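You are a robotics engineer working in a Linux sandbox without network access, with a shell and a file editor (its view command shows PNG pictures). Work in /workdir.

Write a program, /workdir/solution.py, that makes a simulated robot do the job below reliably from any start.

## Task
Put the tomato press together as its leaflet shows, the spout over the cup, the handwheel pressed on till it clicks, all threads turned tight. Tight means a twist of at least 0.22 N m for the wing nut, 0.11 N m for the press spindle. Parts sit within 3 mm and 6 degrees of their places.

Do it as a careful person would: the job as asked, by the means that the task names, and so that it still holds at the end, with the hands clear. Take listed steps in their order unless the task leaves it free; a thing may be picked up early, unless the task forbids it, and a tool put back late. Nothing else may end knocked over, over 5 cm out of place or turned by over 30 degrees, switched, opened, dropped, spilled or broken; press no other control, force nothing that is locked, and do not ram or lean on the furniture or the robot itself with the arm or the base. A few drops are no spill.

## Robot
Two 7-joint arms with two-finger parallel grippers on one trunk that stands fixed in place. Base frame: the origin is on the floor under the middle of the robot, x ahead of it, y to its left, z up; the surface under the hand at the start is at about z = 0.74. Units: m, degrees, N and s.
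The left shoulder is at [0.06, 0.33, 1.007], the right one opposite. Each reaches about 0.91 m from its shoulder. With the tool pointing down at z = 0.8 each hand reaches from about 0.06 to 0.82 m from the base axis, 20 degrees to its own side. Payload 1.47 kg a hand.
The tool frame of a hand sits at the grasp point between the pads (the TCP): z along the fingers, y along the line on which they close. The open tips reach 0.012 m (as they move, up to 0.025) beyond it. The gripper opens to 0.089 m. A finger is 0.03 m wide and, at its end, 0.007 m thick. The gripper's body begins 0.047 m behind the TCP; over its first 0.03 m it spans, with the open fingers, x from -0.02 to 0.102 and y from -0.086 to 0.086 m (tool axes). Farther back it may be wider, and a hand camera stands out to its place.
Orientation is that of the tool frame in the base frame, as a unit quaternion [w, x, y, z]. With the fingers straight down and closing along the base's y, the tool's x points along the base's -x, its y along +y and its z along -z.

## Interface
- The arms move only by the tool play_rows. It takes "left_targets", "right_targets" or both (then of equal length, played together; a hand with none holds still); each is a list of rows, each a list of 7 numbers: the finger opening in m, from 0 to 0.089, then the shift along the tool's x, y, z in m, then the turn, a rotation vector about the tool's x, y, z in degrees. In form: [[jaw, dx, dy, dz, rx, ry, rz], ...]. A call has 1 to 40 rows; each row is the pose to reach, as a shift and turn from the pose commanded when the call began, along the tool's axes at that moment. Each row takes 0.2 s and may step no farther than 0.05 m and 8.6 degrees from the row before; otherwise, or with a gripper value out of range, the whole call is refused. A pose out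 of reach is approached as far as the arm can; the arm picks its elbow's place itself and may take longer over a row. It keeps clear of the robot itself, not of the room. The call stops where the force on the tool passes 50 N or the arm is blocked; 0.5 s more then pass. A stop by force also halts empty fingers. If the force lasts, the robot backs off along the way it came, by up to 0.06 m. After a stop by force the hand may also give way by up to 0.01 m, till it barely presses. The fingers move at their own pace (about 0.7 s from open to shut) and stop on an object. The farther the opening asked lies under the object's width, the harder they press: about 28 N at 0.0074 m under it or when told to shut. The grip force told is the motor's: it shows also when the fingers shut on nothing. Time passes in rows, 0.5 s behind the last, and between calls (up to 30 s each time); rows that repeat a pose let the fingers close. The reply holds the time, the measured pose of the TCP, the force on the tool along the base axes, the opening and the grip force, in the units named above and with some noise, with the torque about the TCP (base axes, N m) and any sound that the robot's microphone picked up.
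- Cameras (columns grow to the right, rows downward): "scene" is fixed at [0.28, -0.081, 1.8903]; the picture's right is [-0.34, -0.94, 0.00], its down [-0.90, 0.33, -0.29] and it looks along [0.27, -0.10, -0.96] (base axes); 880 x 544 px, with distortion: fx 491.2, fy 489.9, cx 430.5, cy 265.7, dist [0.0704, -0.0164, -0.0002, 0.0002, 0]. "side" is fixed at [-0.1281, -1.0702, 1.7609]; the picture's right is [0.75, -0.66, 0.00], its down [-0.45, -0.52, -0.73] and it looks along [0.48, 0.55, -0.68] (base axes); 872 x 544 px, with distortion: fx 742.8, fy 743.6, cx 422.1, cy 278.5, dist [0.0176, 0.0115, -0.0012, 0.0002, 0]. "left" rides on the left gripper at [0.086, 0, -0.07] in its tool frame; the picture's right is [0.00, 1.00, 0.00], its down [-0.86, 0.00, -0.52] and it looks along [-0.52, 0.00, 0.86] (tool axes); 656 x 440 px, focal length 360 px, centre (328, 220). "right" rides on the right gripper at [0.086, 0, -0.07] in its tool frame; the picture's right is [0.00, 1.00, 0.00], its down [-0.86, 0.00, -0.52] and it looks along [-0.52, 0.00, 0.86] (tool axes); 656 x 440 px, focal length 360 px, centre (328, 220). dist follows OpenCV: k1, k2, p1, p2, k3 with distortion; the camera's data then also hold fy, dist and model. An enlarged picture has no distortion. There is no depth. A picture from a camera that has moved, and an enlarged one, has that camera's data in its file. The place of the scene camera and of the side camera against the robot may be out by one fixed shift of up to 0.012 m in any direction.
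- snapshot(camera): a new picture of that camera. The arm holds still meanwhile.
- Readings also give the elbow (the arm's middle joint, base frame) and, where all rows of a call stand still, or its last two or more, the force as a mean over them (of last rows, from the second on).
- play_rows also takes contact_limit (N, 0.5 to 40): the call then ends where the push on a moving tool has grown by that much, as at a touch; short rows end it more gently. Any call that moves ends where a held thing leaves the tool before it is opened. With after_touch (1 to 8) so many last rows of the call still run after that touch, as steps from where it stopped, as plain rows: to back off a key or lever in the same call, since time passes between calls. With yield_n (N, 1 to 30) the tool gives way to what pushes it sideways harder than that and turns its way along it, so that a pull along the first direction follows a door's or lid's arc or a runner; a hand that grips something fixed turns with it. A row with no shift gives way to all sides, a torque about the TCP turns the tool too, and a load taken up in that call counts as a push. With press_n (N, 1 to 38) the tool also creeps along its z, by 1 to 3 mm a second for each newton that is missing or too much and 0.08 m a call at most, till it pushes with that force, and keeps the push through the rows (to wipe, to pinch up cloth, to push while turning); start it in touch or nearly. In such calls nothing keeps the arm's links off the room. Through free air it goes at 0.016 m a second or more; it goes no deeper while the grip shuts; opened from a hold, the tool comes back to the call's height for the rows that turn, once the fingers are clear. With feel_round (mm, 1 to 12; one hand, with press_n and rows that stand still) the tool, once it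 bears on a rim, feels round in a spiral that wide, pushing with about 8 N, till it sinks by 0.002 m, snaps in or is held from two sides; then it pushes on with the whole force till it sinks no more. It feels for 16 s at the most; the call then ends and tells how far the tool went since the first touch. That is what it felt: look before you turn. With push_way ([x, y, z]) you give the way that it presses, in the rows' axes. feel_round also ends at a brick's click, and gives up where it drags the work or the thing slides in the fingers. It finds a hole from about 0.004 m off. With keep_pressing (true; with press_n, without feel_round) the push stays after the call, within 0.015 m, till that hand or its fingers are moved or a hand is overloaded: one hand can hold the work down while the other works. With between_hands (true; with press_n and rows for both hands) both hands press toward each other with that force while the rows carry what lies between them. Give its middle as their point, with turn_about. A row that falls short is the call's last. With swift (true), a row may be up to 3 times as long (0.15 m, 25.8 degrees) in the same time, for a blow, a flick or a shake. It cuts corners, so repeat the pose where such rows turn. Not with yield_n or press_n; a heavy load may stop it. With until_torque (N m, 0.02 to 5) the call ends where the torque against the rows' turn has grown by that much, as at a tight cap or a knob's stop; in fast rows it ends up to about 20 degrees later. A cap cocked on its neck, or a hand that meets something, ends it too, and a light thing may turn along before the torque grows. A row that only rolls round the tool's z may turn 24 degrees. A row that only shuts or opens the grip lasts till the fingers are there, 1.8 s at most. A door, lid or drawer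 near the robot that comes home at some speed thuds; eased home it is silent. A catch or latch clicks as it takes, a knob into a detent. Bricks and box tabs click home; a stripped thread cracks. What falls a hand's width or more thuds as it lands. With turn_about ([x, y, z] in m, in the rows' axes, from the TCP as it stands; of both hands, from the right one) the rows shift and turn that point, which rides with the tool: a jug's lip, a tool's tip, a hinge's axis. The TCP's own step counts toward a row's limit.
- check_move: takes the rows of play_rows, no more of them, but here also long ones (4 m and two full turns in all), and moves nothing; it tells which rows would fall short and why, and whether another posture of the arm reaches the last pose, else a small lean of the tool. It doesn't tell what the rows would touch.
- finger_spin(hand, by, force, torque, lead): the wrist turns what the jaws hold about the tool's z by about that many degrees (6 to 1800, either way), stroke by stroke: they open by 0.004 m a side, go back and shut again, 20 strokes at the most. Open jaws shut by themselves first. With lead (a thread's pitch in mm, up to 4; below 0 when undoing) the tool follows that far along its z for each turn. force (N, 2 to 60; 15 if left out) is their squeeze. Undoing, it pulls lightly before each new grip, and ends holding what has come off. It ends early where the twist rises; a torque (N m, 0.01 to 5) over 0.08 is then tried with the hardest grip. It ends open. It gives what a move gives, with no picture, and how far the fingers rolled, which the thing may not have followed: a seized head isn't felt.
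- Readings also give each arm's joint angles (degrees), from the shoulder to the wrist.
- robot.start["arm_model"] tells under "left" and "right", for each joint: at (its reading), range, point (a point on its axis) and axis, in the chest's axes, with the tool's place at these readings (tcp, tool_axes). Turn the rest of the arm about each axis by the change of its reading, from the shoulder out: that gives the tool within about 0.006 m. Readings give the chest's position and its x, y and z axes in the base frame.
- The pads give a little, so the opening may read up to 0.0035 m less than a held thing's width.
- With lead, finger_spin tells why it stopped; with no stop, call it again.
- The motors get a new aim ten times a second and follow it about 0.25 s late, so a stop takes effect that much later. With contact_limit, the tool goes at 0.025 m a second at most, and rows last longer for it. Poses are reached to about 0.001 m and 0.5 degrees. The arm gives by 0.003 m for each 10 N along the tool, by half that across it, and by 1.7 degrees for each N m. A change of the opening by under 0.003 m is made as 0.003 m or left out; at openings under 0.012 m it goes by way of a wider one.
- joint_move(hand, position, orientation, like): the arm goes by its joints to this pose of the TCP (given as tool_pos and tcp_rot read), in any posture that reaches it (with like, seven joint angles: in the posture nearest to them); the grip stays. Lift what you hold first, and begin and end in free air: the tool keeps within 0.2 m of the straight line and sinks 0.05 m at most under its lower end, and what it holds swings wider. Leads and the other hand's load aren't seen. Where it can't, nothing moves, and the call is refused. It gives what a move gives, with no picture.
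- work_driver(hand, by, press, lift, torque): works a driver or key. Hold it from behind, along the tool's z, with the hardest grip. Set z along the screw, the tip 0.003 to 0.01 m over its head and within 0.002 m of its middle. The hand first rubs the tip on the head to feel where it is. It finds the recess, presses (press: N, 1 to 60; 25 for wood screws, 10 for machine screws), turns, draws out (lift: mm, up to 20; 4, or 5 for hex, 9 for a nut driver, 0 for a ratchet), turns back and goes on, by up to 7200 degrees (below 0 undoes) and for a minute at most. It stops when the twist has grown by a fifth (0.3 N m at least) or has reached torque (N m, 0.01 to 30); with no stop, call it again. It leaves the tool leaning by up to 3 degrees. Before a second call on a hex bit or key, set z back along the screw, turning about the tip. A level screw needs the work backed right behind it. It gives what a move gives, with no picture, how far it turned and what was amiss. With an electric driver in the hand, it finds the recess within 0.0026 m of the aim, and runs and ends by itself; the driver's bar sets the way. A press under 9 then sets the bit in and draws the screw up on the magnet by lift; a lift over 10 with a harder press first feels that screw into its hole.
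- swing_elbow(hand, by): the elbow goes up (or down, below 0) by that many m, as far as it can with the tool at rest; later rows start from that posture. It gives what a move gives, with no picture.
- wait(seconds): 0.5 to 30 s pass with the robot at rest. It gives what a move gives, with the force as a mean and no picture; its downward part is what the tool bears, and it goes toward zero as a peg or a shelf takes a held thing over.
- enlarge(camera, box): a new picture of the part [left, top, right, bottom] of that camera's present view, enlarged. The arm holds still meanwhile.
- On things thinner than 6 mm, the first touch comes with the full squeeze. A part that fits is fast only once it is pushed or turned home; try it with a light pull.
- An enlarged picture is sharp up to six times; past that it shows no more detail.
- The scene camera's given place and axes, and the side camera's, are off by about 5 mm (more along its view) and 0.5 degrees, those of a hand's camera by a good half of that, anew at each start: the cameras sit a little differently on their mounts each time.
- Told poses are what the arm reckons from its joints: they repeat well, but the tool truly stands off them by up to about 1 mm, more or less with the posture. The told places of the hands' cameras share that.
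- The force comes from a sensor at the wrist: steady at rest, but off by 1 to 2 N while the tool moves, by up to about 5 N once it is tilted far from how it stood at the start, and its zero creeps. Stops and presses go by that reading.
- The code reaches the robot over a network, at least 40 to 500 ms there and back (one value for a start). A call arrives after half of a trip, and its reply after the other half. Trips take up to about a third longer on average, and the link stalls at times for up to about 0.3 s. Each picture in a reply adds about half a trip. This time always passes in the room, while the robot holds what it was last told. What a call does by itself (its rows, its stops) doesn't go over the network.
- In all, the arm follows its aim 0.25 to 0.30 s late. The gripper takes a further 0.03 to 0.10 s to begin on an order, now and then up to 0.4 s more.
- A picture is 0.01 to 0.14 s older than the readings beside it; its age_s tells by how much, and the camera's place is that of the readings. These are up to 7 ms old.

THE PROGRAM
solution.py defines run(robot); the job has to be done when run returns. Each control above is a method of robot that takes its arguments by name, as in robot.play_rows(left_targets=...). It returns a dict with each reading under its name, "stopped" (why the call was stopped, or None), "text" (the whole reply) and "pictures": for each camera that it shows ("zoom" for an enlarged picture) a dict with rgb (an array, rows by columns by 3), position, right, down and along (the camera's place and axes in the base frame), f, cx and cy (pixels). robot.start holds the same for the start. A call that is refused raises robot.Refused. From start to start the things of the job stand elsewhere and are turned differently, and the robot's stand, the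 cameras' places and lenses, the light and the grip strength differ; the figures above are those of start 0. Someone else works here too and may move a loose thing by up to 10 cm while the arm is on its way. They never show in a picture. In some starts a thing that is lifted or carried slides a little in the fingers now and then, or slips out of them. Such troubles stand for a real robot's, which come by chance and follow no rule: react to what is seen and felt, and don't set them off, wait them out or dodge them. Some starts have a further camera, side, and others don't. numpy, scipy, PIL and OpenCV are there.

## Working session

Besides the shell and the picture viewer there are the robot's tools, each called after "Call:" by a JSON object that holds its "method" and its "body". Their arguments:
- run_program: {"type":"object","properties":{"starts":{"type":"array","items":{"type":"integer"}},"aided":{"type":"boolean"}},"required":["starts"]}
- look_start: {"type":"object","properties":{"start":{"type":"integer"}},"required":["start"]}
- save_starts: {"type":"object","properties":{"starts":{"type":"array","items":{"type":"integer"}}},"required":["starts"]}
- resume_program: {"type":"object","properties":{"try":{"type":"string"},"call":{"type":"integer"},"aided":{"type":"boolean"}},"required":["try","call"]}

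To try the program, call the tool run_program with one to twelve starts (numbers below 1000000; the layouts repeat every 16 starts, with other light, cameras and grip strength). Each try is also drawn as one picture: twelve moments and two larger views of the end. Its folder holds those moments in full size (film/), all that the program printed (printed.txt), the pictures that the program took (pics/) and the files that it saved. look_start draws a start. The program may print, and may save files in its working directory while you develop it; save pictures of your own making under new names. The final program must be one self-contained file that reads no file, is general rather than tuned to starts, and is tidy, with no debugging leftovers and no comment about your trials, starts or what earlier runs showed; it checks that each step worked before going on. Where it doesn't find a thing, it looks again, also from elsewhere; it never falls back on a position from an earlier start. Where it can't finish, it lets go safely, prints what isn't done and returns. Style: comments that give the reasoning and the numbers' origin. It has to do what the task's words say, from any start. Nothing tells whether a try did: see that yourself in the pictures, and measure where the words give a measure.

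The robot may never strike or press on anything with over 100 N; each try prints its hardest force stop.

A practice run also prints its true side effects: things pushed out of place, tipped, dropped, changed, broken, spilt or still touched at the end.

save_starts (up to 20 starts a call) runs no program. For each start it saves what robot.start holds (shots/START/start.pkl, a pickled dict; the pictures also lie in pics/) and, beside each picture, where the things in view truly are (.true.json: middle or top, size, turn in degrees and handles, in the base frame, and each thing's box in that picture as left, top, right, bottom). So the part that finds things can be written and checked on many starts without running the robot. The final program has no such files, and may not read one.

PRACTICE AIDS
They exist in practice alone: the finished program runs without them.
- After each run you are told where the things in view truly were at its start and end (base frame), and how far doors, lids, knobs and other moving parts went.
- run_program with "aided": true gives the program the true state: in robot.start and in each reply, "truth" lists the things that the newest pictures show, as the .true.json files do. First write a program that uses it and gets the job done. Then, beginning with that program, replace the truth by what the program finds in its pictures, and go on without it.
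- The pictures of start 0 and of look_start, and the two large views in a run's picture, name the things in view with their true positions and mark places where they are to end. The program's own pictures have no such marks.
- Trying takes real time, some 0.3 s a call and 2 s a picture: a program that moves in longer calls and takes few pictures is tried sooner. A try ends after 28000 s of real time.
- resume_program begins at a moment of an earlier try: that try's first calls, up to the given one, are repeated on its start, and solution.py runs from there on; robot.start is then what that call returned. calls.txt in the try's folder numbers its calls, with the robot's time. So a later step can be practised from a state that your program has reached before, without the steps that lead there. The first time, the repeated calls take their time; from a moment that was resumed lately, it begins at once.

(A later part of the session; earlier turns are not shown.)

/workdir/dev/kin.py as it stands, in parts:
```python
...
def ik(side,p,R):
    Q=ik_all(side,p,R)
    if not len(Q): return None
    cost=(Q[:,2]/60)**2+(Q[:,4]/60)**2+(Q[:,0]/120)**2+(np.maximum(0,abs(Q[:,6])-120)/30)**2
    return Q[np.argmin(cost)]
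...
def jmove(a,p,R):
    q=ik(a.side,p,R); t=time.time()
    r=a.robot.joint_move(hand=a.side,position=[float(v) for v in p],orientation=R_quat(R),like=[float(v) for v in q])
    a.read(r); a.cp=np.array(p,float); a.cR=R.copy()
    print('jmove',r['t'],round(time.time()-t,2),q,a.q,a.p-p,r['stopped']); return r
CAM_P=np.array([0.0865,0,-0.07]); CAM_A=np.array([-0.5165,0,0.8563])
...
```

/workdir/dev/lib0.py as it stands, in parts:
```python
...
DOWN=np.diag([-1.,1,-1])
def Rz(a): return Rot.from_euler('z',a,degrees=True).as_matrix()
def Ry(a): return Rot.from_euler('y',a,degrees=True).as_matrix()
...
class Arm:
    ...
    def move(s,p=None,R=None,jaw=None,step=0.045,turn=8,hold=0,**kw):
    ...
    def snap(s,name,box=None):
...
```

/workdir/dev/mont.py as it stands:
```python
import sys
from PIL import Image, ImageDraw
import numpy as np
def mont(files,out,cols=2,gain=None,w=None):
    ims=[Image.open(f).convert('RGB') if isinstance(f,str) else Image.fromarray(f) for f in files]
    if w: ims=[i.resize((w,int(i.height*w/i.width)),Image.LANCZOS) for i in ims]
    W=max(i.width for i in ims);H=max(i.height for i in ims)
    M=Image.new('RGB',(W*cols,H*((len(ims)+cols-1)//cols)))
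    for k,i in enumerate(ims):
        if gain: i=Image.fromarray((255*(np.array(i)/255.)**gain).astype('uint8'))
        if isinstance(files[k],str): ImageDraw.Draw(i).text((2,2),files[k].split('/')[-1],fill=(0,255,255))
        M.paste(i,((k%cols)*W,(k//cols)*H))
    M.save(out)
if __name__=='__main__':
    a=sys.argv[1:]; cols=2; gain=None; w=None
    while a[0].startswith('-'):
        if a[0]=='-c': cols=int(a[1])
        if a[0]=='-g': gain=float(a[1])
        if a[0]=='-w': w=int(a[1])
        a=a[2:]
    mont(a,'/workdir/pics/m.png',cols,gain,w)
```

```bash
cd /workdir/runs/007_start0; grep -v -E "^snap|^left_|^chest|^right_(el|joi|tcp)" log.txt | sed -E 's/ pics=\[\]//; s/real=[0-9.]+ //; s/q=\[[^]]*\]//; s/rerr=\[[^]]*\]//; s/stop=None//; s/right t=[0-9.]+ n=[0-9]+//' > l2; sed -n '4,/PAN/p' l2 | sed -E 's/.*err=\[([^]]*)\].*/(\1)/' | tr -s ' ' | tr '\n' ' '; echo;  sed -n '/PAN/,$p' l2 | tr -s ' ' | cut -c1-130
```

```text
A (0.6 0.2 0. ) (0.4 0.2 0. ) (0.2 0.2 0. ) (0. 0.2 0. ) (-0.2 0.2 0. ) ( 0.4 -0.5 -0.2) ( 0.2 -0.4 -0.2) ( 0. -0.4 -0.2) (-0.2 -0.4 -0.2) (-0.4 -0.4 -0.2) (-0.6 -0.4 -0.2) ( 0.2 -0.4 -0.3) B ( 0.2 0.4 -0.1) ( 0.3 -0.2 -0.1) (-0.4 0.6 -0.2) (-0.1 -0.3 -0.2) ( 0.2 0.2 -0.2) ( 0.3 -0.5 -0.2) ( 0.5 0.2 -0.2) (-0.2 -0.2 0. ) C (-0.3 -0.5 0. ) (-0.3 -0.3 -0.5) ( 0. -0.2 -0.6) (-0.1 -0.1 0.4) ( 0.1 -0.3 0.2) (-0.1 -0.3 0.4) D (-0.1 -0.3 -0.1) ( 0. -0.2 -0.2) ( 0. -0.2 -0.2) ( 0. -0.2 -0.2) E ( 0.1 -0.4 -0.5) (-0.2 -0.3 -0.1) ( 0.0791 0.1756 -0.2 ) ( 0.1 -0.3 -0.3) (-0.1516 -0.1279 -0.2 ) ( 0. -0.4 -0.3) (-0.23 0.2766 -0.4 ) ( 0.3 0.1 -0.3) ( 0.1609 -0.0296 -0.5 ) (-0.1 0.4 -0.2) (-0.051 -0.3232 0. ) (-0.1 0.5 -0.3) F (-0.4 0. -0.2) (0. 0.3 0.1) (-0.3 0. -0.2) (-0.2 0.3 -0.3) (-0.5 0.1 -0.4) (0. 0.2 0. ) (-0.3 0.1 0.1) (0.1 0.1 0.1) PAN 
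PAN
TRUTH [0.668, 0.023, 0.751] -88.0 0 [0.74, 0.762]
 p=[ 0.6367 -0.0249 0.9992] err=[-0.3525 -0.0739 -0.8 ] w=0.0304 F=[-0.1 0.2 -0.1] 
TRUTH [0.668, 0.023, 0.751] -88.0 0 [0.74, 0.762]
 p=[ 0.6371 -0.0247 0.9508] err=[0.0475 0.1261 0.8 ] w=0.0304 F=[-0.4 -0.3 0.6] 
TRUTH [0.668, 0.023, 0.751] -88.0 0 [0.74, 0.762]
 p=[ 0.6371 -0.0246 0.9 ] err=[0.0475 0.2261 0. ] w=0.0304 F=[-0.1 -0.3 -0.1] 
TRUTH [0.668, 0.023, 0.751] -88.0 0 [0.74, 0.762]
 p=[ 0.6377 -0.024 0.8615] err=[0.6475 0.8261 1.5 ] w=0.0304 F=[-0.2 -0.2 -0.2] 
TRUTH [0.668, 0.023, 0.751] -88.0 0 [0.74, 0.762]
 p=[ 0.637 -0.0246 0.8304] err=[-0.0525 0.2261 0.4 ] w=0.0304 F=[-0.2 -0.3 -0.6] 
TRUTH [0.668, 0.023, 0.751] -88.0 0 [0.74, 0.762]
 p=[ 0.6389 -0.0239 0.8029] err=[1.8475 0.9261 2.9 ] w=0.0304 F=[0.1 0. 0.6] 
TRUTH [0.668, 0.023, 0.751] -88.0 0 [0.74, 0.762]
 p=[ 0.6377 -0.0245 0.8001] err=[0.6475 0.3261 0.1 ] w=0.0304 F=[ 0. -0.1 -0.1] 
[-0.13, -0.22, 0.03] [0.04, -0.04, -0.01]
 p=[ 0.6372 -0.0247 0.7709] err=[0.1475 0.1261 0.0856] w=0.0304 F=[ 0. -0.3 0.1] 
 p=[ 0.637 -0.0248 0.7707] err=[-0.0525 0.0261 -0.1144] w=0.0179 F=[-0.3 -0.4 0. ] 
27.8
 p=[ 0.6371 -0.0252 0.811 ] err=[ 0.0475 -0.3739 0.1856] w=0.0053 F=[-0.2 -0.3 -2.6] 
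[-0.22, -0.35, -2.75] [-0.06, 0.06, 0.0]
TRUTH [0.674, 0.025, 0.769] -89.0 12 [0.731, 0.807]
 p=[ 0.4869 -0.0249 0.8111] err=[-0.1525 -0.0739 0.2856] w=0.0053 F=[ 0. -0.5 -2.4] 
TRUTH [0.523, 0.025, 0.768] -89.0 12 [0.73, 0.806]
TRUTH [0.523, 0.025, 0.768] -89.0 12 [0.73, 0.807]
 p=[ 0.4872 -0.0243 0.7816] err=[ 0.1475 0.5261 15.7856] w=0.0046 F=[ 0.4 -0.2 0.1] stop=stopped in row 2 (right hand): the force 
 p=[ 0.4872 -0.0243 0.7816] err=[0. 0. 0.] w=0.03 F=[-0.4 -0.5 0.1] 
 p=[ 0.4885 -0.0246 1.0313] err=[ 1.3 -0.3 -0.3] w=0.03 F=[ 0. -0.5 -0.9] 
BEAM
 p=[ 0.6216 -0.2339 1.0499] err=[ 1.6 0.6 -0.1] w=0.03 F=[-0.1 0.2 0.3] 
 p=[ 0.7206 -0.2341 0.9803] err=[0.6 0.4 0.3] w=0.0448 F=[-0.3 -0.2 0.1] 
TRUTH [0.731, -0.235, 0.748] -86.0 0 [0.74, 0.756]
 p=[ 0.7314 -0.2349 0.9488] err=[ 0.4 0.1 -1.2] w=0.0448 F=[-0.4 -0.3 -0.8] 
TRUTH [0.731, -0.235, 0.748] -86.0 0 [0.74, 0.756]
 p=[ 0.7314 -0.2353 0.8989] err=[ 0.4 -0.3 -1.1] w=0.0448 F=[-0.4 -0.4 0. ] 
TRUTH [0.731, -0.235, 0.748] -86.0 0 [0.74, 0.756]
 p=[ 0.7319 -0.2349 0.8603] err=[0.9 0.1 0.3] w=0.0448 F=[-0.3 -0.3 -0.4] 
TRUTH [0.731, -0.235, 0.748] -86.0 0 [0.74, 0.756]
 p=[ 0.7311 -0.2351 0.8294] err=[ 0.1 -0.1 -0.6] w=0.0448 F=[-0.1 -0.4 -0.3] 
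TRUTH [0.731, -0.235, 0.748] -86.0 0 [0.74, 0.756]
 p=[ 0.7313 -0.2359 0.8002] err=[ 0.3 -0.9 0.2] w=0.0448 F=[-0.3 -0.7 -0.8] 
TRUTH [0.731, -0.235, 0.748] -86.0 0 [0.74, 0.756]
 p=[ 0.7314 -0.2358 0.7987] err=[ 0.4 -0.8 -1.3] w=0.0448 F=[-0.2 -0.4 0. ] 
[-0.14, -0.46, -0.02] [0.09, -0.02, 0.0]
 p=[ 0.7327 -0.2352 0.7776] err=[ 1.7 -0.2 10.0873] w=0.0448 F=[1.9 0.3 1.3] stop=stopped in row 1 (right hand): the force on the 
```

```bash
cd /workdir
cat > dev/e6.py <<'EOF'
def tip(w): return 0.012+np.sqrt(.055**2-(w/2-.009)**2)-.04204
def run(robot):
    import sys,io
    sys.stdout=open('log.txt','w')
    L=Arm(robot,'left'); R=Arm(robot,'right')
    def truth(name,cam='right'):
        r=robot.snapshot(camera=cam); t=[t for t in r['truth'] if t['name']==name]; print('TRUTH',t[0]['centre'],t[0]['yaw'],t[0]['tilt'],t[0]['foot_top_z']) if t else print('TRUTH none'); return t[0] if t else None
    def ft(): r=robot.wait(seconds=1); print('FT',r['right_mean force'],r['right_ft_torque'],r['right_gripper_force'],r['right_width'])
    def shot(a,target,dist,Rr,name,boxes=(None,),up=1.0):
        p=np.array(target)-Rr@(CAM_P+CAM_A*dist)
        if ik(a.side,p,Rr) is None: print('no ik',name,p); return
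        a.move(p,Rr,hold=4)
        for i,b in enumerate(boxes): a.snap(f'{name}_{i}',b)
    Z2=[164,110,492,330]; Z3=[228,153,428,287]
    jmove(L,[0.25,0.50,1.12],Rz(180)@DOWN)
    jmove(R,[0.45,-0.2,1.05],Rz(180)@DOWN)
    for i,yaw in enumerate((180,120,60)): shot(R,[0.377,-0.172,0.78],0.22,Rz(yaw)@DOWN,f'cup{i}',(Z2,))
    for i,yaw in enumerate((60,130,200,270)): shot(R,[0.334,-0.008,0.755],0.2,Rz(yaw)@DOWN,f'sieve{i}',(Z3,))
    for i,(yaw,t) in enumerate(((240,20),(180,30),(110,30))): shot(R,[0.533,0.236,0.75],0.25,Rz(50)@Ry(-t)@Rz(yaw-50)@DOWN,f'tray{i}',(Z2,))
    R.move([0.5,0.05,1.0])
    for i,(yaw,t) in enumerate(((110,25),(160,30),(210,35),(270,25))): shot(R,[0.675,0.023,0.75],0.27,Rz(30)@Ry(-t)@Rz(yaw-30)@DOWN,f'pan{i}',([128,86,528,354],))
    R.move([0.5,0.05,1.0],Rz(180)@DOWN)
    def centre():
        t=truth('juice pan','side'); y=np.radians(t['yaw']+90); e=np.array([np.cos(y),np.sin(y)]); return np.array(t['centre'][:2])+0.0175*e,t['yaw']+90
    def uv(a): return np.array([np.cos(np.radians(a)),np.sin(np.radians(a))])
    print('SPOUT')
    for z in (0.9,0.8):
        c,y=centre(); p=c-0.089*uv(y); R.move([*p,z],Rz(180+y)@DOWN,jaw=0.045,hold=2)
    ft(); R.move([*p,0.74+0.002+tip(0.028)],contact_limit=10); R.snap('sp0'); R.move(jaw=0.0,hold=3); ft(); R.snap('sp1')
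    R.move(R.cp+[0,0,0.06],hold=3); ft(); truth('juice pan'); R.snap('sp2'); R.move(R.cp+[-0.1,0,0]); R.move(R.cp+[0.1,0,0]);  truth('juice pan'); robot.wait(seconds=20); truth('juice pan'); R.snap('sp3')
    R.move(R.cp+[0,0,-0.06],contact_limit=5); R.move(jaw=0.045,hold=3); R.move(R.cp+[0,0,0.06],hold=2); R.cp=R.p.copy()
    print('RIM')
    c,y=centre(); g=y+180+27; p=c+0.0685*uv(g); R.move([*p,0.80],Rz(g+90)@DOWN,jaw=0.012,hold=2)
    ft(); R.move([*p,0.74+0.0045+tip(0.01)],contact_limit=10); R.snap('rim0'); R.move(jaw=0.0,hold=3); ft()
    R.move(R.cp+[0,0,0.06],hold=3); ft(); truth('juice pan'); R.snap('rim1');robot.wait(seconds=20); truth('juice pan')
    R.move(R.cp+[0,0,-0.06],contact_limit=5); R.move(jaw=0.012,hold=3); R.move(R.cp+[0,0,0.25],hold=2); R.cp=R.p.copy()
    print('PRESS')
    R.move([0.56,-0.1,1.05],Rz(180)@DOWN,jaw=0.0); R.move([0.62,-0.235,1.0]); R.move([0.62,-0.235,0.85],hold=2)
    for k in range(7): R.move(R.cp+[0,0,-0.002],hold=2)
    R.move([0.62,-0.235,1.05])
    print('BEAM')
    Rg=Rz(-86)@DOWN; e=uv(-86)
    R.move(R=Rz(227)@DOWN);R.move(R=Rg); R.move([0.72,-0.2345,0.98],jaw=0.045)
    for s in (-0.055,-0.095):
        c=np.array(truth('crossbeam','side')['centre'][:2]); R.move([*(c+e*s),0.9])
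        c=np.array(truth('crossbeam','side')['centre'][:2])
        R.move([*(c+e*s),0.80],hold=2);ft(); r=R.move([*(c+e*s),0.74+0.002+tip(0.032)],contact_limit=10)
        if r['stopped']: R.move(R.cp+[0,0,0.05]); continue
        R.move(jaw=0.0,hold=3)
        R.move(R.cp+[0,0,0.03],hold=3); ft(); truth('crossbeam','side'); R.snap(f'beam{int(-s*100)}'); robot.wait(seconds=10); truth('crossbeam','side')
        R.move(R.cp+[0,0,-0.03],contact_limit=5); R.move(jaw=0.045,hold=3); R.move(R.cp+[0,0,0.03])
    sys.stdout.close(); sys.stdout=sys.__stdout__
EOF
cat dev/lib0.py dev/kin.py dev/e6.py > solution.py
cat > dev/lg.sh <<'EOF'
grep -v -E "^snap|^left_|^chest|^right_(el|joi|tcp)" $1 | sed -E 's/ pics=\[\]//; s/real=[0-9.]+ //; s/q=\[[^]]*\]//; s/rerr=\[[^]]*\]//; s/stop=None//; s/right t=[0-9.]+ n=[0-9]+//; s/(\.[0-9])[0-9]{3}([] ])/\1\2/3g' | tr -s ' ' | cut -c1-130
EOF
```

```text
(no output)
```

Call:
{"method": "run_program", "body": {"starts": [0], "aided": true}}

```text
start 0: the program ran to its end; ended at 224 s after 117 calls; force stops 0; side effects: none; picture: runs/008_start0/film.png
truly, at the start (base frame, m): juice cup middle [0.377, -0.172, 0.77], turned -100.0 degrees; seed sieve middle [0.334, -0.008, 0.75], turned 148.0 degrees; juice pan middle [0.668, 0.023, 0.751], turned -88.0 degrees; drain tray middle [0.533, 0.236, 0.749], turned 77.0 degrees; press basket middle [0.52, -0.435, 0.776], turned -90.0 degrees; pressing plate middle [0.637, -0.428, 0.781], turned -88.0 degrees; thrust pad middle [0.423, -0.369, 0.749], turned -40.0 degrees; spacer tube middle [0.561, -0.547, 0.814], turned -90.0 degrees; washer middle [0.491, -0.547, 0.772], turned -90.0 degrees; spacer tube middle [0.618, -0.547, 0.814], turned -90.0 degrees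; washer middle [0.491, -0.601, 0.772], turned -90.0 degrees; crossbeam middle [0.731, -0.235, 0.748], turned -86.0 degrees; wing nut middle [0.901, -0.425, 0.751], turned 175.0 degrees; wing nut middle [0.866, -0.474, 0.751], turned 166.0 degrees; press spindle middle [0.512, -0.721, 0.753], turned -140.0 degrees; handwheel middle [0.759, -0.462, 0.754], turned -101.0 degrees
truly, at the end (base frame, m): juice cup middle [0.377, -0.172, 0.77], turned -100.0 degrees; seed sieve middle [0.334, -0.008, 0.75], turned 148.0 degrees; juice pan middle [0.67, 0.023, 0.751], turned -87.0 degrees; drain tray middle [0.533, 0.236, 0.749], turned 77.0 degrees; press basket middle [0.52, -0.435, 0.776], turned -90.0 degrees; pressing plate middle [0.637, -0.428, 0.781], turned -88.0 degrees; thrust pad middle [0.423, -0.369, 0.749], turned -40.0 degrees; spacer tube middle [0.561, -0.547, 0.814], turned -90.0 degrees; washer middle [0.491, -0.547, 0.772], turned -90.0 degrees; spacer tube middle [0.618, -0.547, 0.814], turned -90.0 degrees; washer middle [0.491, -0.601, 0.772], turned -90.0 degrees; crossbeam middle [0.731, -0.235, 0.748], turned -86.0 degrees; wing nut middle [0.901, -0.425, 0.751], turned 175.0 degrees; wing nut middle [0.866, -0.474, 0.751], turned 166.0 degrees; press spindle middle [0.512, -0.721, 0.753], turned -140.0 degrees; handwheel middle [0.759, -0.462, 0.754], turned -101.0 degrees
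```

```bash
cd /workdir/runs/008_start0; grep "no ik" log.txt; sh ../../dev/lg.sh log.txt | sed -n '/SPOUT/,$p'; python3 ../../dev/mont.py -c 3 -w 560 -g 0.7 sp2.png rim1.png beam9.png
```

```text
SPOUT
TRUTH [0.668, 0.023, 0.751] -88.0 0 [0.74, 0.762]
 p=[0.5965 0.0205 0.9] err=[-0.0 -0.0 0.4 ] w=0.0 F=[-0.2 -0.2 -0.1] 
TRUTH [0.668, 0.023, 0.751] -88.0 0 [0.74, 0.762]
 p=[0.5957 0.0203 0.7] err=[-0.8 -0.2 -0.3 ] w=0.0 F=[-0.1 0. -0.2] 
FT [-0.07, -0.07, -0.11] [0.04, -0.03, 0.0] 0.1 0.0452
 p=[0.598 0.0214 0.7862] err=[ 1.4 0.8 19.4] w=0.0 F=[0.3 0.2 0.9] stop=stopped in row 1 (right hand): the force on the tool chang
 p=[0.5965 0.0203 0.7] err=[-1.5 -1.1 -1.1] w=0.0 F=[-0.1 -0.2 -0.1] 
FT [-0.19, -0.29, -0.12] [0.05, -0.03, 0.01] 22.8 0.0
 p=[0.5966 0.0207 0.8] err=[-1.4 -0.7 -0.8] w=0.0 F=[-0.4 -0.2 -0.3] 
FT [-0.38, -0.23, -0.2] [0.02, -0.07, 0.0] 23.0 0.0
TRUTH [0.67, 0.026, 0.751] -89.0 0 [0.74, 0.762]
 p=[0.4969 0.0202 0.846 ] err=[-1.1 -1.2 -0.2] w=0.0 F=[-0.3 -0.3 -0.3] 
 p=[0.5972 0.0204 0.8] err=[-0.8 -1. -0.7] w=0.0 F=[-0.2 -0.1 0.2] 
TRUTH [0.67, 0.026, 0.751] -89.0 0 [0.74, 0.762]
TRUTH [0.67, 0.026, 0.751] -89.0 0 [0.74, 0.762]
 p=[0.5966 0.0205 0.785 ] err=[-1.4 -0.9 -1.2] w=0.0 F=[ 0.1 -0.3 0. ] 
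 p=[0.5964 0.0207 0.785 ] err=[-1.6 -0.7 -1.2] w=0.0 F=[-0.2 -0.5 -0.2] 
 p=[0.5971 0.0201 0.8] err=[-0.9 -1.3 -1.1] w=0.0 F=[-0.4 -0.2 -0.2] 
RIM
TRUTH [0.67, 0.023, 0.751] -87.0 0 [0.74, 0.762]
 p=[ 0.6277 -0.0095 0.8] err=[-0.4 0.8 0.1 ] w=0.0 F=[-0.2 -0.4 0.2] 
FT [-0.19, -0.42, 0.08] [0.08, -0.04, -0.01] 0.1 0.0118
 p=[ 0.6276 -0.0091 0.7] err=[-0.5 1.2 17.7] w=0.0 F=[-0.1 -0.5 0.7] stop=stopped in row 1 (right hand): the force on the tool cha
 p=[ 0.6274 -0.0101 0.7] err=[-0.2 -1. 0. ] w=0.0 F=[ 0. -0.3 -0.1] 
FT [-0.05, -0.29, -0.07] [0.05, 0.0, 0.0] 23.2 0.0
 p=[ 0.6271 -0.0096 0.8] err=[-0.5 -0.5 0.1] w=0.0 F=[-0.1 -0.6 -0.1] 
FT [-0.17, -0.62, -0.13] [0.11, -0.01, 0.0] 22.4 0.0
TRUTH [0.67, 0.023, 0.751] -87.0 0 [0.74, 0.762]
TRUTH [0.67, 0.023, 0.751] -87.0 0 [0.74, 0.762]
 p=[ 0.6273 -0.01 0.787 ] err=[-0.3 -0.9 -0.1] w=0.0 F=[-0.1 -0.4 0.2] 
 p=[ 0.6273 -0.0099 0.7] err=[-0.3 -0.8 0. ] w=0.0 F=[ 0.1 -0.3 0.7] 
 p=[ 0.6273 -0.0107 1.037 ] err=[-0.3 -1.6 -0.1] w=0.0 F=[-0.3 -0.4 -0.2] 
PRESS
 p=[ 0.5604 -0.1002 1.0] err=[ 0.4 -0.2 -0.4] w=0.0 F=[-0.1 -0.4 0.1] 
 p=[ 0.6202 -0.2346 1.0] err=[0.2 0.4 0.3] w=0.0 F=[-0.1 0.1 0.4] 
 p=[ 0.62 -0.2337 0.8495] err=[ 0. 1.3 -0.5] w=0.0 F=[-0.1 -0.4 -0.1] 
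 p=[ 0.6197 -0.2339 0.8] err=[-0.3 1.1 -0.5] w=0.0 F=[ 0. -0.2 0. ] 
 p=[ 0.62 -0.234 0.8455] err=[ 0. 1. -0.5] w=0.0 F=[-0.2 -0.1 0.1] 
 p=[ 0.6202 -0.2336 0.8] err=[0.2 1.4 0.4] w=0.0 F=[ 0.5 -0.2 1.7] 
 p=[ 0.6202 -0.2337 0.8] err=[0.2 1.3 2.4] w=0.0 F=[-0.8 0.4 5.6] 
 p=[ 0.6201 -0.2336 0.8] err=[0.1 1.4 4.4] w=0.0 F=[-2.3 0.1 8.6] 
 p=[ 0.6202 -0.2336 0.8] err=[0.2 1.4 6.4] w=0.0 F=[-4.4 0. 11.9] 
 p=[ 0.6202 -0.2336 0.8] err=[0.2 1.4 8.4] w=0.0 F=[-5.1 -0.4 14.7] 
 p=[ 0.62 -0.235 1.0487] err=[ 0. 0. -1.3] w=0.0 F=[ 0. -0.4 -0.7] 
BEAM
 p=[ 0.6203 -0.2347 1.0] err=[ 0.3 0.3 -0.3] w=0.0 F=[ 0.2 -0.6 0.2] 
 p=[ 0.6201 -0.2348 1.05 ] err=[0.1 0.2 0. ] w=0.0 F=[-0.2 -0.3 0. ] 
 p=[ 0.7201 -0.2351 0.9] err=[ 0.1 -0.6 1.2] w=0.0 F=[-0.1 0. -0.2] 
TRUTH [0.731, -0.235, 0.748] -86.0 0 [0.74, 0.756]
 p=[ 0.7268 -0.18 0.8999] err=[-0.3 0.134 -0.1 ] w=0.0 F=[-0.3 -0.1 0. ] 
TRUTH [0.731, -0.235, 0.748] -86.0 0 [0.74, 0.756]
 p=[ 0.7271 -0.1793 0.7] err=[-0.0 0.834 -0.3 ] w=0.0 F=[-0.1 -0.4 -0.2] 
FT [-0.14, -0.36, -0.06] [0.07, -0.02, 0.0] 0.1 0.0452
 p=[ 0.7269 -0.1791 0.7] err=[-0.2 1.034 -0.4] w=0.0 F=[-0.1 -0.4 0.1] 
 p=[ 0.7267 -0.1792 0.766 ] err=[-0.4 0.934 -0.5] w=0.0 F=[-1. -0.3 0.3] 
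 p=[ 0.7273 -0.1794 0.7] err=[ 0.1 0.734 -0.8] w=0.0 F=[-0.1 -0.2 -4. ] 
FT [-0.13, -0.22, -4.05] [0.25, 0.0, 0.0] 27.9 0.0319
TRUTH [0.731, -0.234, 0.778] -86.0 0 [0.769, 0.786]
TRUTH [0.731, -0.234, 0.778] -86.0 0 [0.769, 0.786]
 p=[ 0.727 -0.1792 0.7659] err=[-0.1 0.934 -0.6] w=0.0 F=[-0.4 -0.7 -3.3] 
 p=[ 0.7269 -0.1792 0.7] err=[-0.2 0.934 -0.6] w=0.0 F=[-0.4 -0.3 -0.1] 
 p=[ 0.7271 -0.1795 0.796 ] err=[-0.0 0.634 -0.5] w=0.0 F=[-0.1 -0.3 0.4] 
TRUTH [0.731, -0.234, 0.748] -86.0 0 [0.74, 0.756]
 p=[ 0.7248 -0.1397 0.898 ] err=[ 0.4 -0.4 -2. ] w=0.0 F=[-0.1 -0.7 0.2] 
TRUTH [0.731, -0.234, 0.748] -86.0 0 [0.74, 0.756]
 p=[ 0.7245 -0.1387 0.7] err=[ 0.1 0.5 -0.4 ] w=0.0 F=[-0.4 -0.4 -0.1] 
FT [-0.29, -0.38, 0.07] [0.08, -0.04, 0.0] 0.0 0.0445
 p=[ 0.7244 -0.1388 0.7] err=[ 0.0 0.4 -0.6] w=0.0 F=[-0.1 -0.2 0.3] 
 p=[ 0.7242 -0.1387 0.7] err=[-0.1 0.5 -0.6] w=0.0 F=[-0.8 -0.6 0.1] 
 p=[ 0.7247 -0.139 0.7961] err=[ 0.3 0.2 -0.4] w=0.0 F=[-0.1 0.1 -3.6] 
FT [-0.11, -0.43, -3.08] [0.2, 0.01, 0.01] 27.4 0.0319
TRUTH [0.731, -0.234, 0.764] -86.0 8 [0.74, 0.789]
TRUTH [0.731, -0.234, 0.764] -86.0 8 [0.74, 0.789]
 p=[ 0.7238 -0.1386 0.7] err=[-0.5 0.6 0.5] w=0.0 F=[ 0. 0.8 -0.9] 
 p=[ 0.7239 -0.1387 0.7] err=[-0.4 0.5 -0.4] w=0.0 F=[-0.2 -0.3 -0.1] 
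 p=[ 0.7245 -0.1385 0.7] err=[0.1 0.7 0.2] w=0.0 F=[ 0. -0.5 0.4] 
```

View /workdir/pics/m.png

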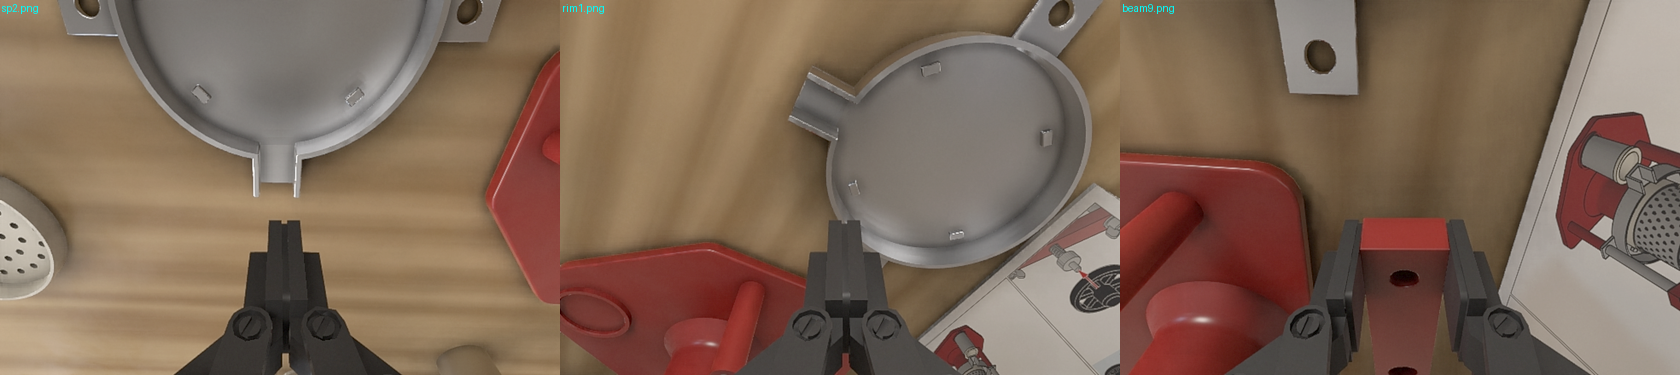

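```bash
cd /workdir && ls && ls dev runs && cat dev/lib0.py dev/kin.py
```

```text
dev
pics
runs
shots
solution.py
start0
tab.py
tab.txt
dev:
corr0_right.npy
e1.py
e2.py
e3.py
e4.py
e5.py
e6.py
kin.py
kin0.py
lg.sh
lib0.py
mont.py
tools.py

runs:
001_start0
003_start0
004_start0
005_start0
006_start0
007_start0
008_start0
import numpy as np, time, pickle, os
from PIL import Image
from scipy.spatial.transform import Rotation as Rot
np.set_printoptions(precision=4, suppress=True, linewidth=200)
def quat_R(q):
    return Rot.from_quat([q[1],q[2],q[3],q[0]]).as_matrix()
DOWN=np.diag([-1.,1,-1])
def Rz(a): return Rot.from_euler('z',a,degrees=True).as_matrix()
def Ry(a): return Rot.from_euler('y',a,degrees=True).as_matrix()
def Rx(a): return Rot.from_euler('x',a,degrees=True).as_matrix()
class Arm:
    def __init__(s, robot, side):
        s.robot=robot; s.side=side; s.read(robot.start); s.jaw=min(0.089,s.width); s.cp=s.p.copy(); s.cR=s.R.copy()
    def read(s,r):
        s.r=r; s.p=np.array(r[s.side+'_tool_pos']); s.R=quat_R(r[s.side+'_tcp_rot']); s.width=r[s.side+'_width']; s.F=np.array(r[s.side+'_ft_force']); s.T=np.array(r[s.side+'_ft_torque']); s.q=np.array(r[s.side+'_joint angles'])
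    def rows(s,p,R,jaw,step=0.045,turn=8):
        d=s.cR.T@(np.array(p)-s.cp); w=Rot.from_matrix(s.cR.T@R).as_rotvec(degrees=True)
        n=max(1,int(np.ceil(max(np.linalg.norm(d)/step,np.linalg.norm(w)/turn))))
        return [[jaw,*(d*k/n),*(w*k/n)] for k in range(1,n+1)]
    def move(s,p=None,R=None,jaw=None,step=0.045,turn=8,hold=0,**kw):
        p=s.cp if p is None else np.array(p,float); R=s.cR if R is None else R
        if jaw is not None: s.jaw=jaw
        rows=s.rows(p,R,s.jaw,step,turn); rows+= [rows[-1]]*hold
        t=time.time()
        r=s.robot.play_rows(**{s.side+'_targets':[[float(v) for v in x] for x in rows]},**kw)
        s.read(r)
        if r['stopped']: s.cp=s.p.copy(); s.cR=s.R.copy()
        else: s.cp=p.copy(); s.cR=R.copy()
        print(f"{s.side} t={r['t']:.1f} real={time.time()-t:.2f} n={len(rows)} p={s.p} err={(s.p-p)*1000} rerr={Rot.from_matrix(s.R@R.T).as_rotvec(degrees=True)} w={s.width} F={s.F} q={s.q} stop={r['stopped']} pics={list(r.get('pictures',{}))}")
        return r
    def snap(s,name,box=None):
        t=time.time()
        if box is None: r=s.robot.snapshot(camera=s.side); p=r['pictures'][s.side]
        else: r=s.robot.enlarge(camera=s.side,box=box); p=r['pictures']['zoom']
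        pickle.dump(dict(pic=p,p=s.p,R=s.R,cp=s.cp,cR=s.cR,q=s.q,w=s.width,truth=r.get('truth')),open(name+'.pkl','wb'))
        Image.fromarray(p['rgb']).save(name+'.png')
        print('snap',name,round(time.time()-t,2),s.cR.T@(p['position']-s.cp),s.cR.T@p['along'],s.cR.T@p['right'],p['f'],p['cx'],p['cy'],p['rgb'].shape)
        return r
SHOULDER={'left':np.array([0.06,0.33,1.007]),'right':np.array([0.06,-0.33,1.007])}
SIGN={'left':np.array([-1,1,-1,1,-1,1,-1.]),'right':np.ones(7)}
QLO=np.array([-175,-116,-175,-3,-175,-95,-175.]); QHI=np.array([175,118,175,181,175,178,175.])
def _rz(a):
    c,s=np.cos(a),np.sin(a); o=np.zeros_like(c); return np.stack([np.stack([c,-s,o],-1),np.stack([s,c,o],-1),np.stack([o,o,o+1],-1)],-2)
def _ry(a):
    c,s=np.cos(a),np.sin(a); o=np.zeros_like(c); return np.stack([np.stack([c,o,s],-1),np.stack([o,o+1,o],-1),np.stack([-s,o,c],-1)],-2)
UPPER=np.array([0.0525,0,0.293]); FORE=np.array([-0.0775,0,0.3425]); HAND=np.array([-0.076,0,0.2468]); FLIP=np.diag([-1.,-1,1])
def fk(side,q):
    q=np.radians(np.asarray(q,float)*SIGN[side]); q=np.moveaxis(q,-1,0)
    R3=_rz(q[0])@_ry(q[1])@_rz(q[2]); E=SHOULDER[side]+R3@UPPER
    R4=R3@_ry(q[3]); W=E+R4@FORE
    R6=R4@_rz(q[4])@_ry(q[5]); P=W+R6@HAND
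    return P,R6@_rz(q[6])@FLIP,E,W
def ik_all(side,p,R,q7=np.arange(-172,173,2.)):
    a=np.radians(q7); R6=R@FLIP@_rz(-a); W=np.asarray(p)-R6@HAND; v=W-SHOULDER[side]; d=np.linalg.norm(v,axis=1)
    lu,lf=np.linalg.norm(UPPER),np.linalg.norm(FORE)
    c=(d*d-lu*lu-lf*lf)/(2*lu*lf); ok=c<1
    q4=np.arccos(np.clip(c,-1,1))+np.arctan2(UPPER[0],UPPER[2])-np.arctan2(FORE[0],FORE[2])
    v4=_ry(-q4)@UPPER+FORE; v6=np.einsum('nji,nj->ni',R6,v)
    out=[]
    for sg in (1,-1):
        s5=-v6[:,1]/v4[:,0]; good=ok&(abs(s5)<=1); q5=np.arcsin(np.clip(s5,-1,1))
        if sg<0: q5=np.pi-q5
        q6=np.arctan2(v4[:,0]*np.cos(q5),v4[:,2])-np.arctan2(v6[:,0],v6[:,2])
        R3=R6@_ry(-q6)@_rz(-q5)@_ry(-q4)
        for s2 in (1,-1):
            q2=s2*np.arccos(np.clip(R3[:,2,2],-1,1)); q1=np.arctan2(s2*R3[:,1,2],s2*R3[:,0,2]); q3=np.arctan2(s2*R3[:,2,1],-s2*R3[:,2,0])
            Q=np.degrees(np.stack([q1,q2,q3,q4,q5,q6,a],1)); Q=((Q+180)%360-180)*SIGN[side]
            good2=good&(Q>QLO+2).all(1)&(Q<QHI-2).all(1)
            out.append(Q[good2])
    return np.concatenate(out)
def ik(side,p,R):
    Q=ik_all(side,p,R)
    if not len(Q): return None
    cost=(Q[:,2]/60)**2+(Q[:,4]/60)**2+(Q[:,0]/120)**2+(np.maximum(0,abs(Q[:,6])-120)/30)**2
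    return Q[np.argmin(cost)]
def R_quat(R):
    x,y,z,w=Rot.from_matrix(R).as_quat(); return [float(w),float(x),float(y),float(z)]
def jmove(a,p,R):
    q=ik(a.side,p,R); t=time.time()
    r=a.robot.joint_move(hand=a.side,position=[float(v) for v in p],orientation=R_quat(R),like=[float(v) for v in q])
    a.read(r); a.cp=np.array(p,float); a.cR=R.copy()
    print('jmove',r['t'],round(time.time()-t,2),q,a.q,a.p-p,r['stopped']); return r
CAM_P=np.array([0.0865,0,-0.07]); CAM_A=np.array([-0.5165,0,0.8563])
def view_pose(target,dist,yaw,tilt=0):
    R=Rz(yaw)@DOWN@Ry(tilt)
    return np.array(target)-R@(CAM_P+CAM_A*dist),R
```

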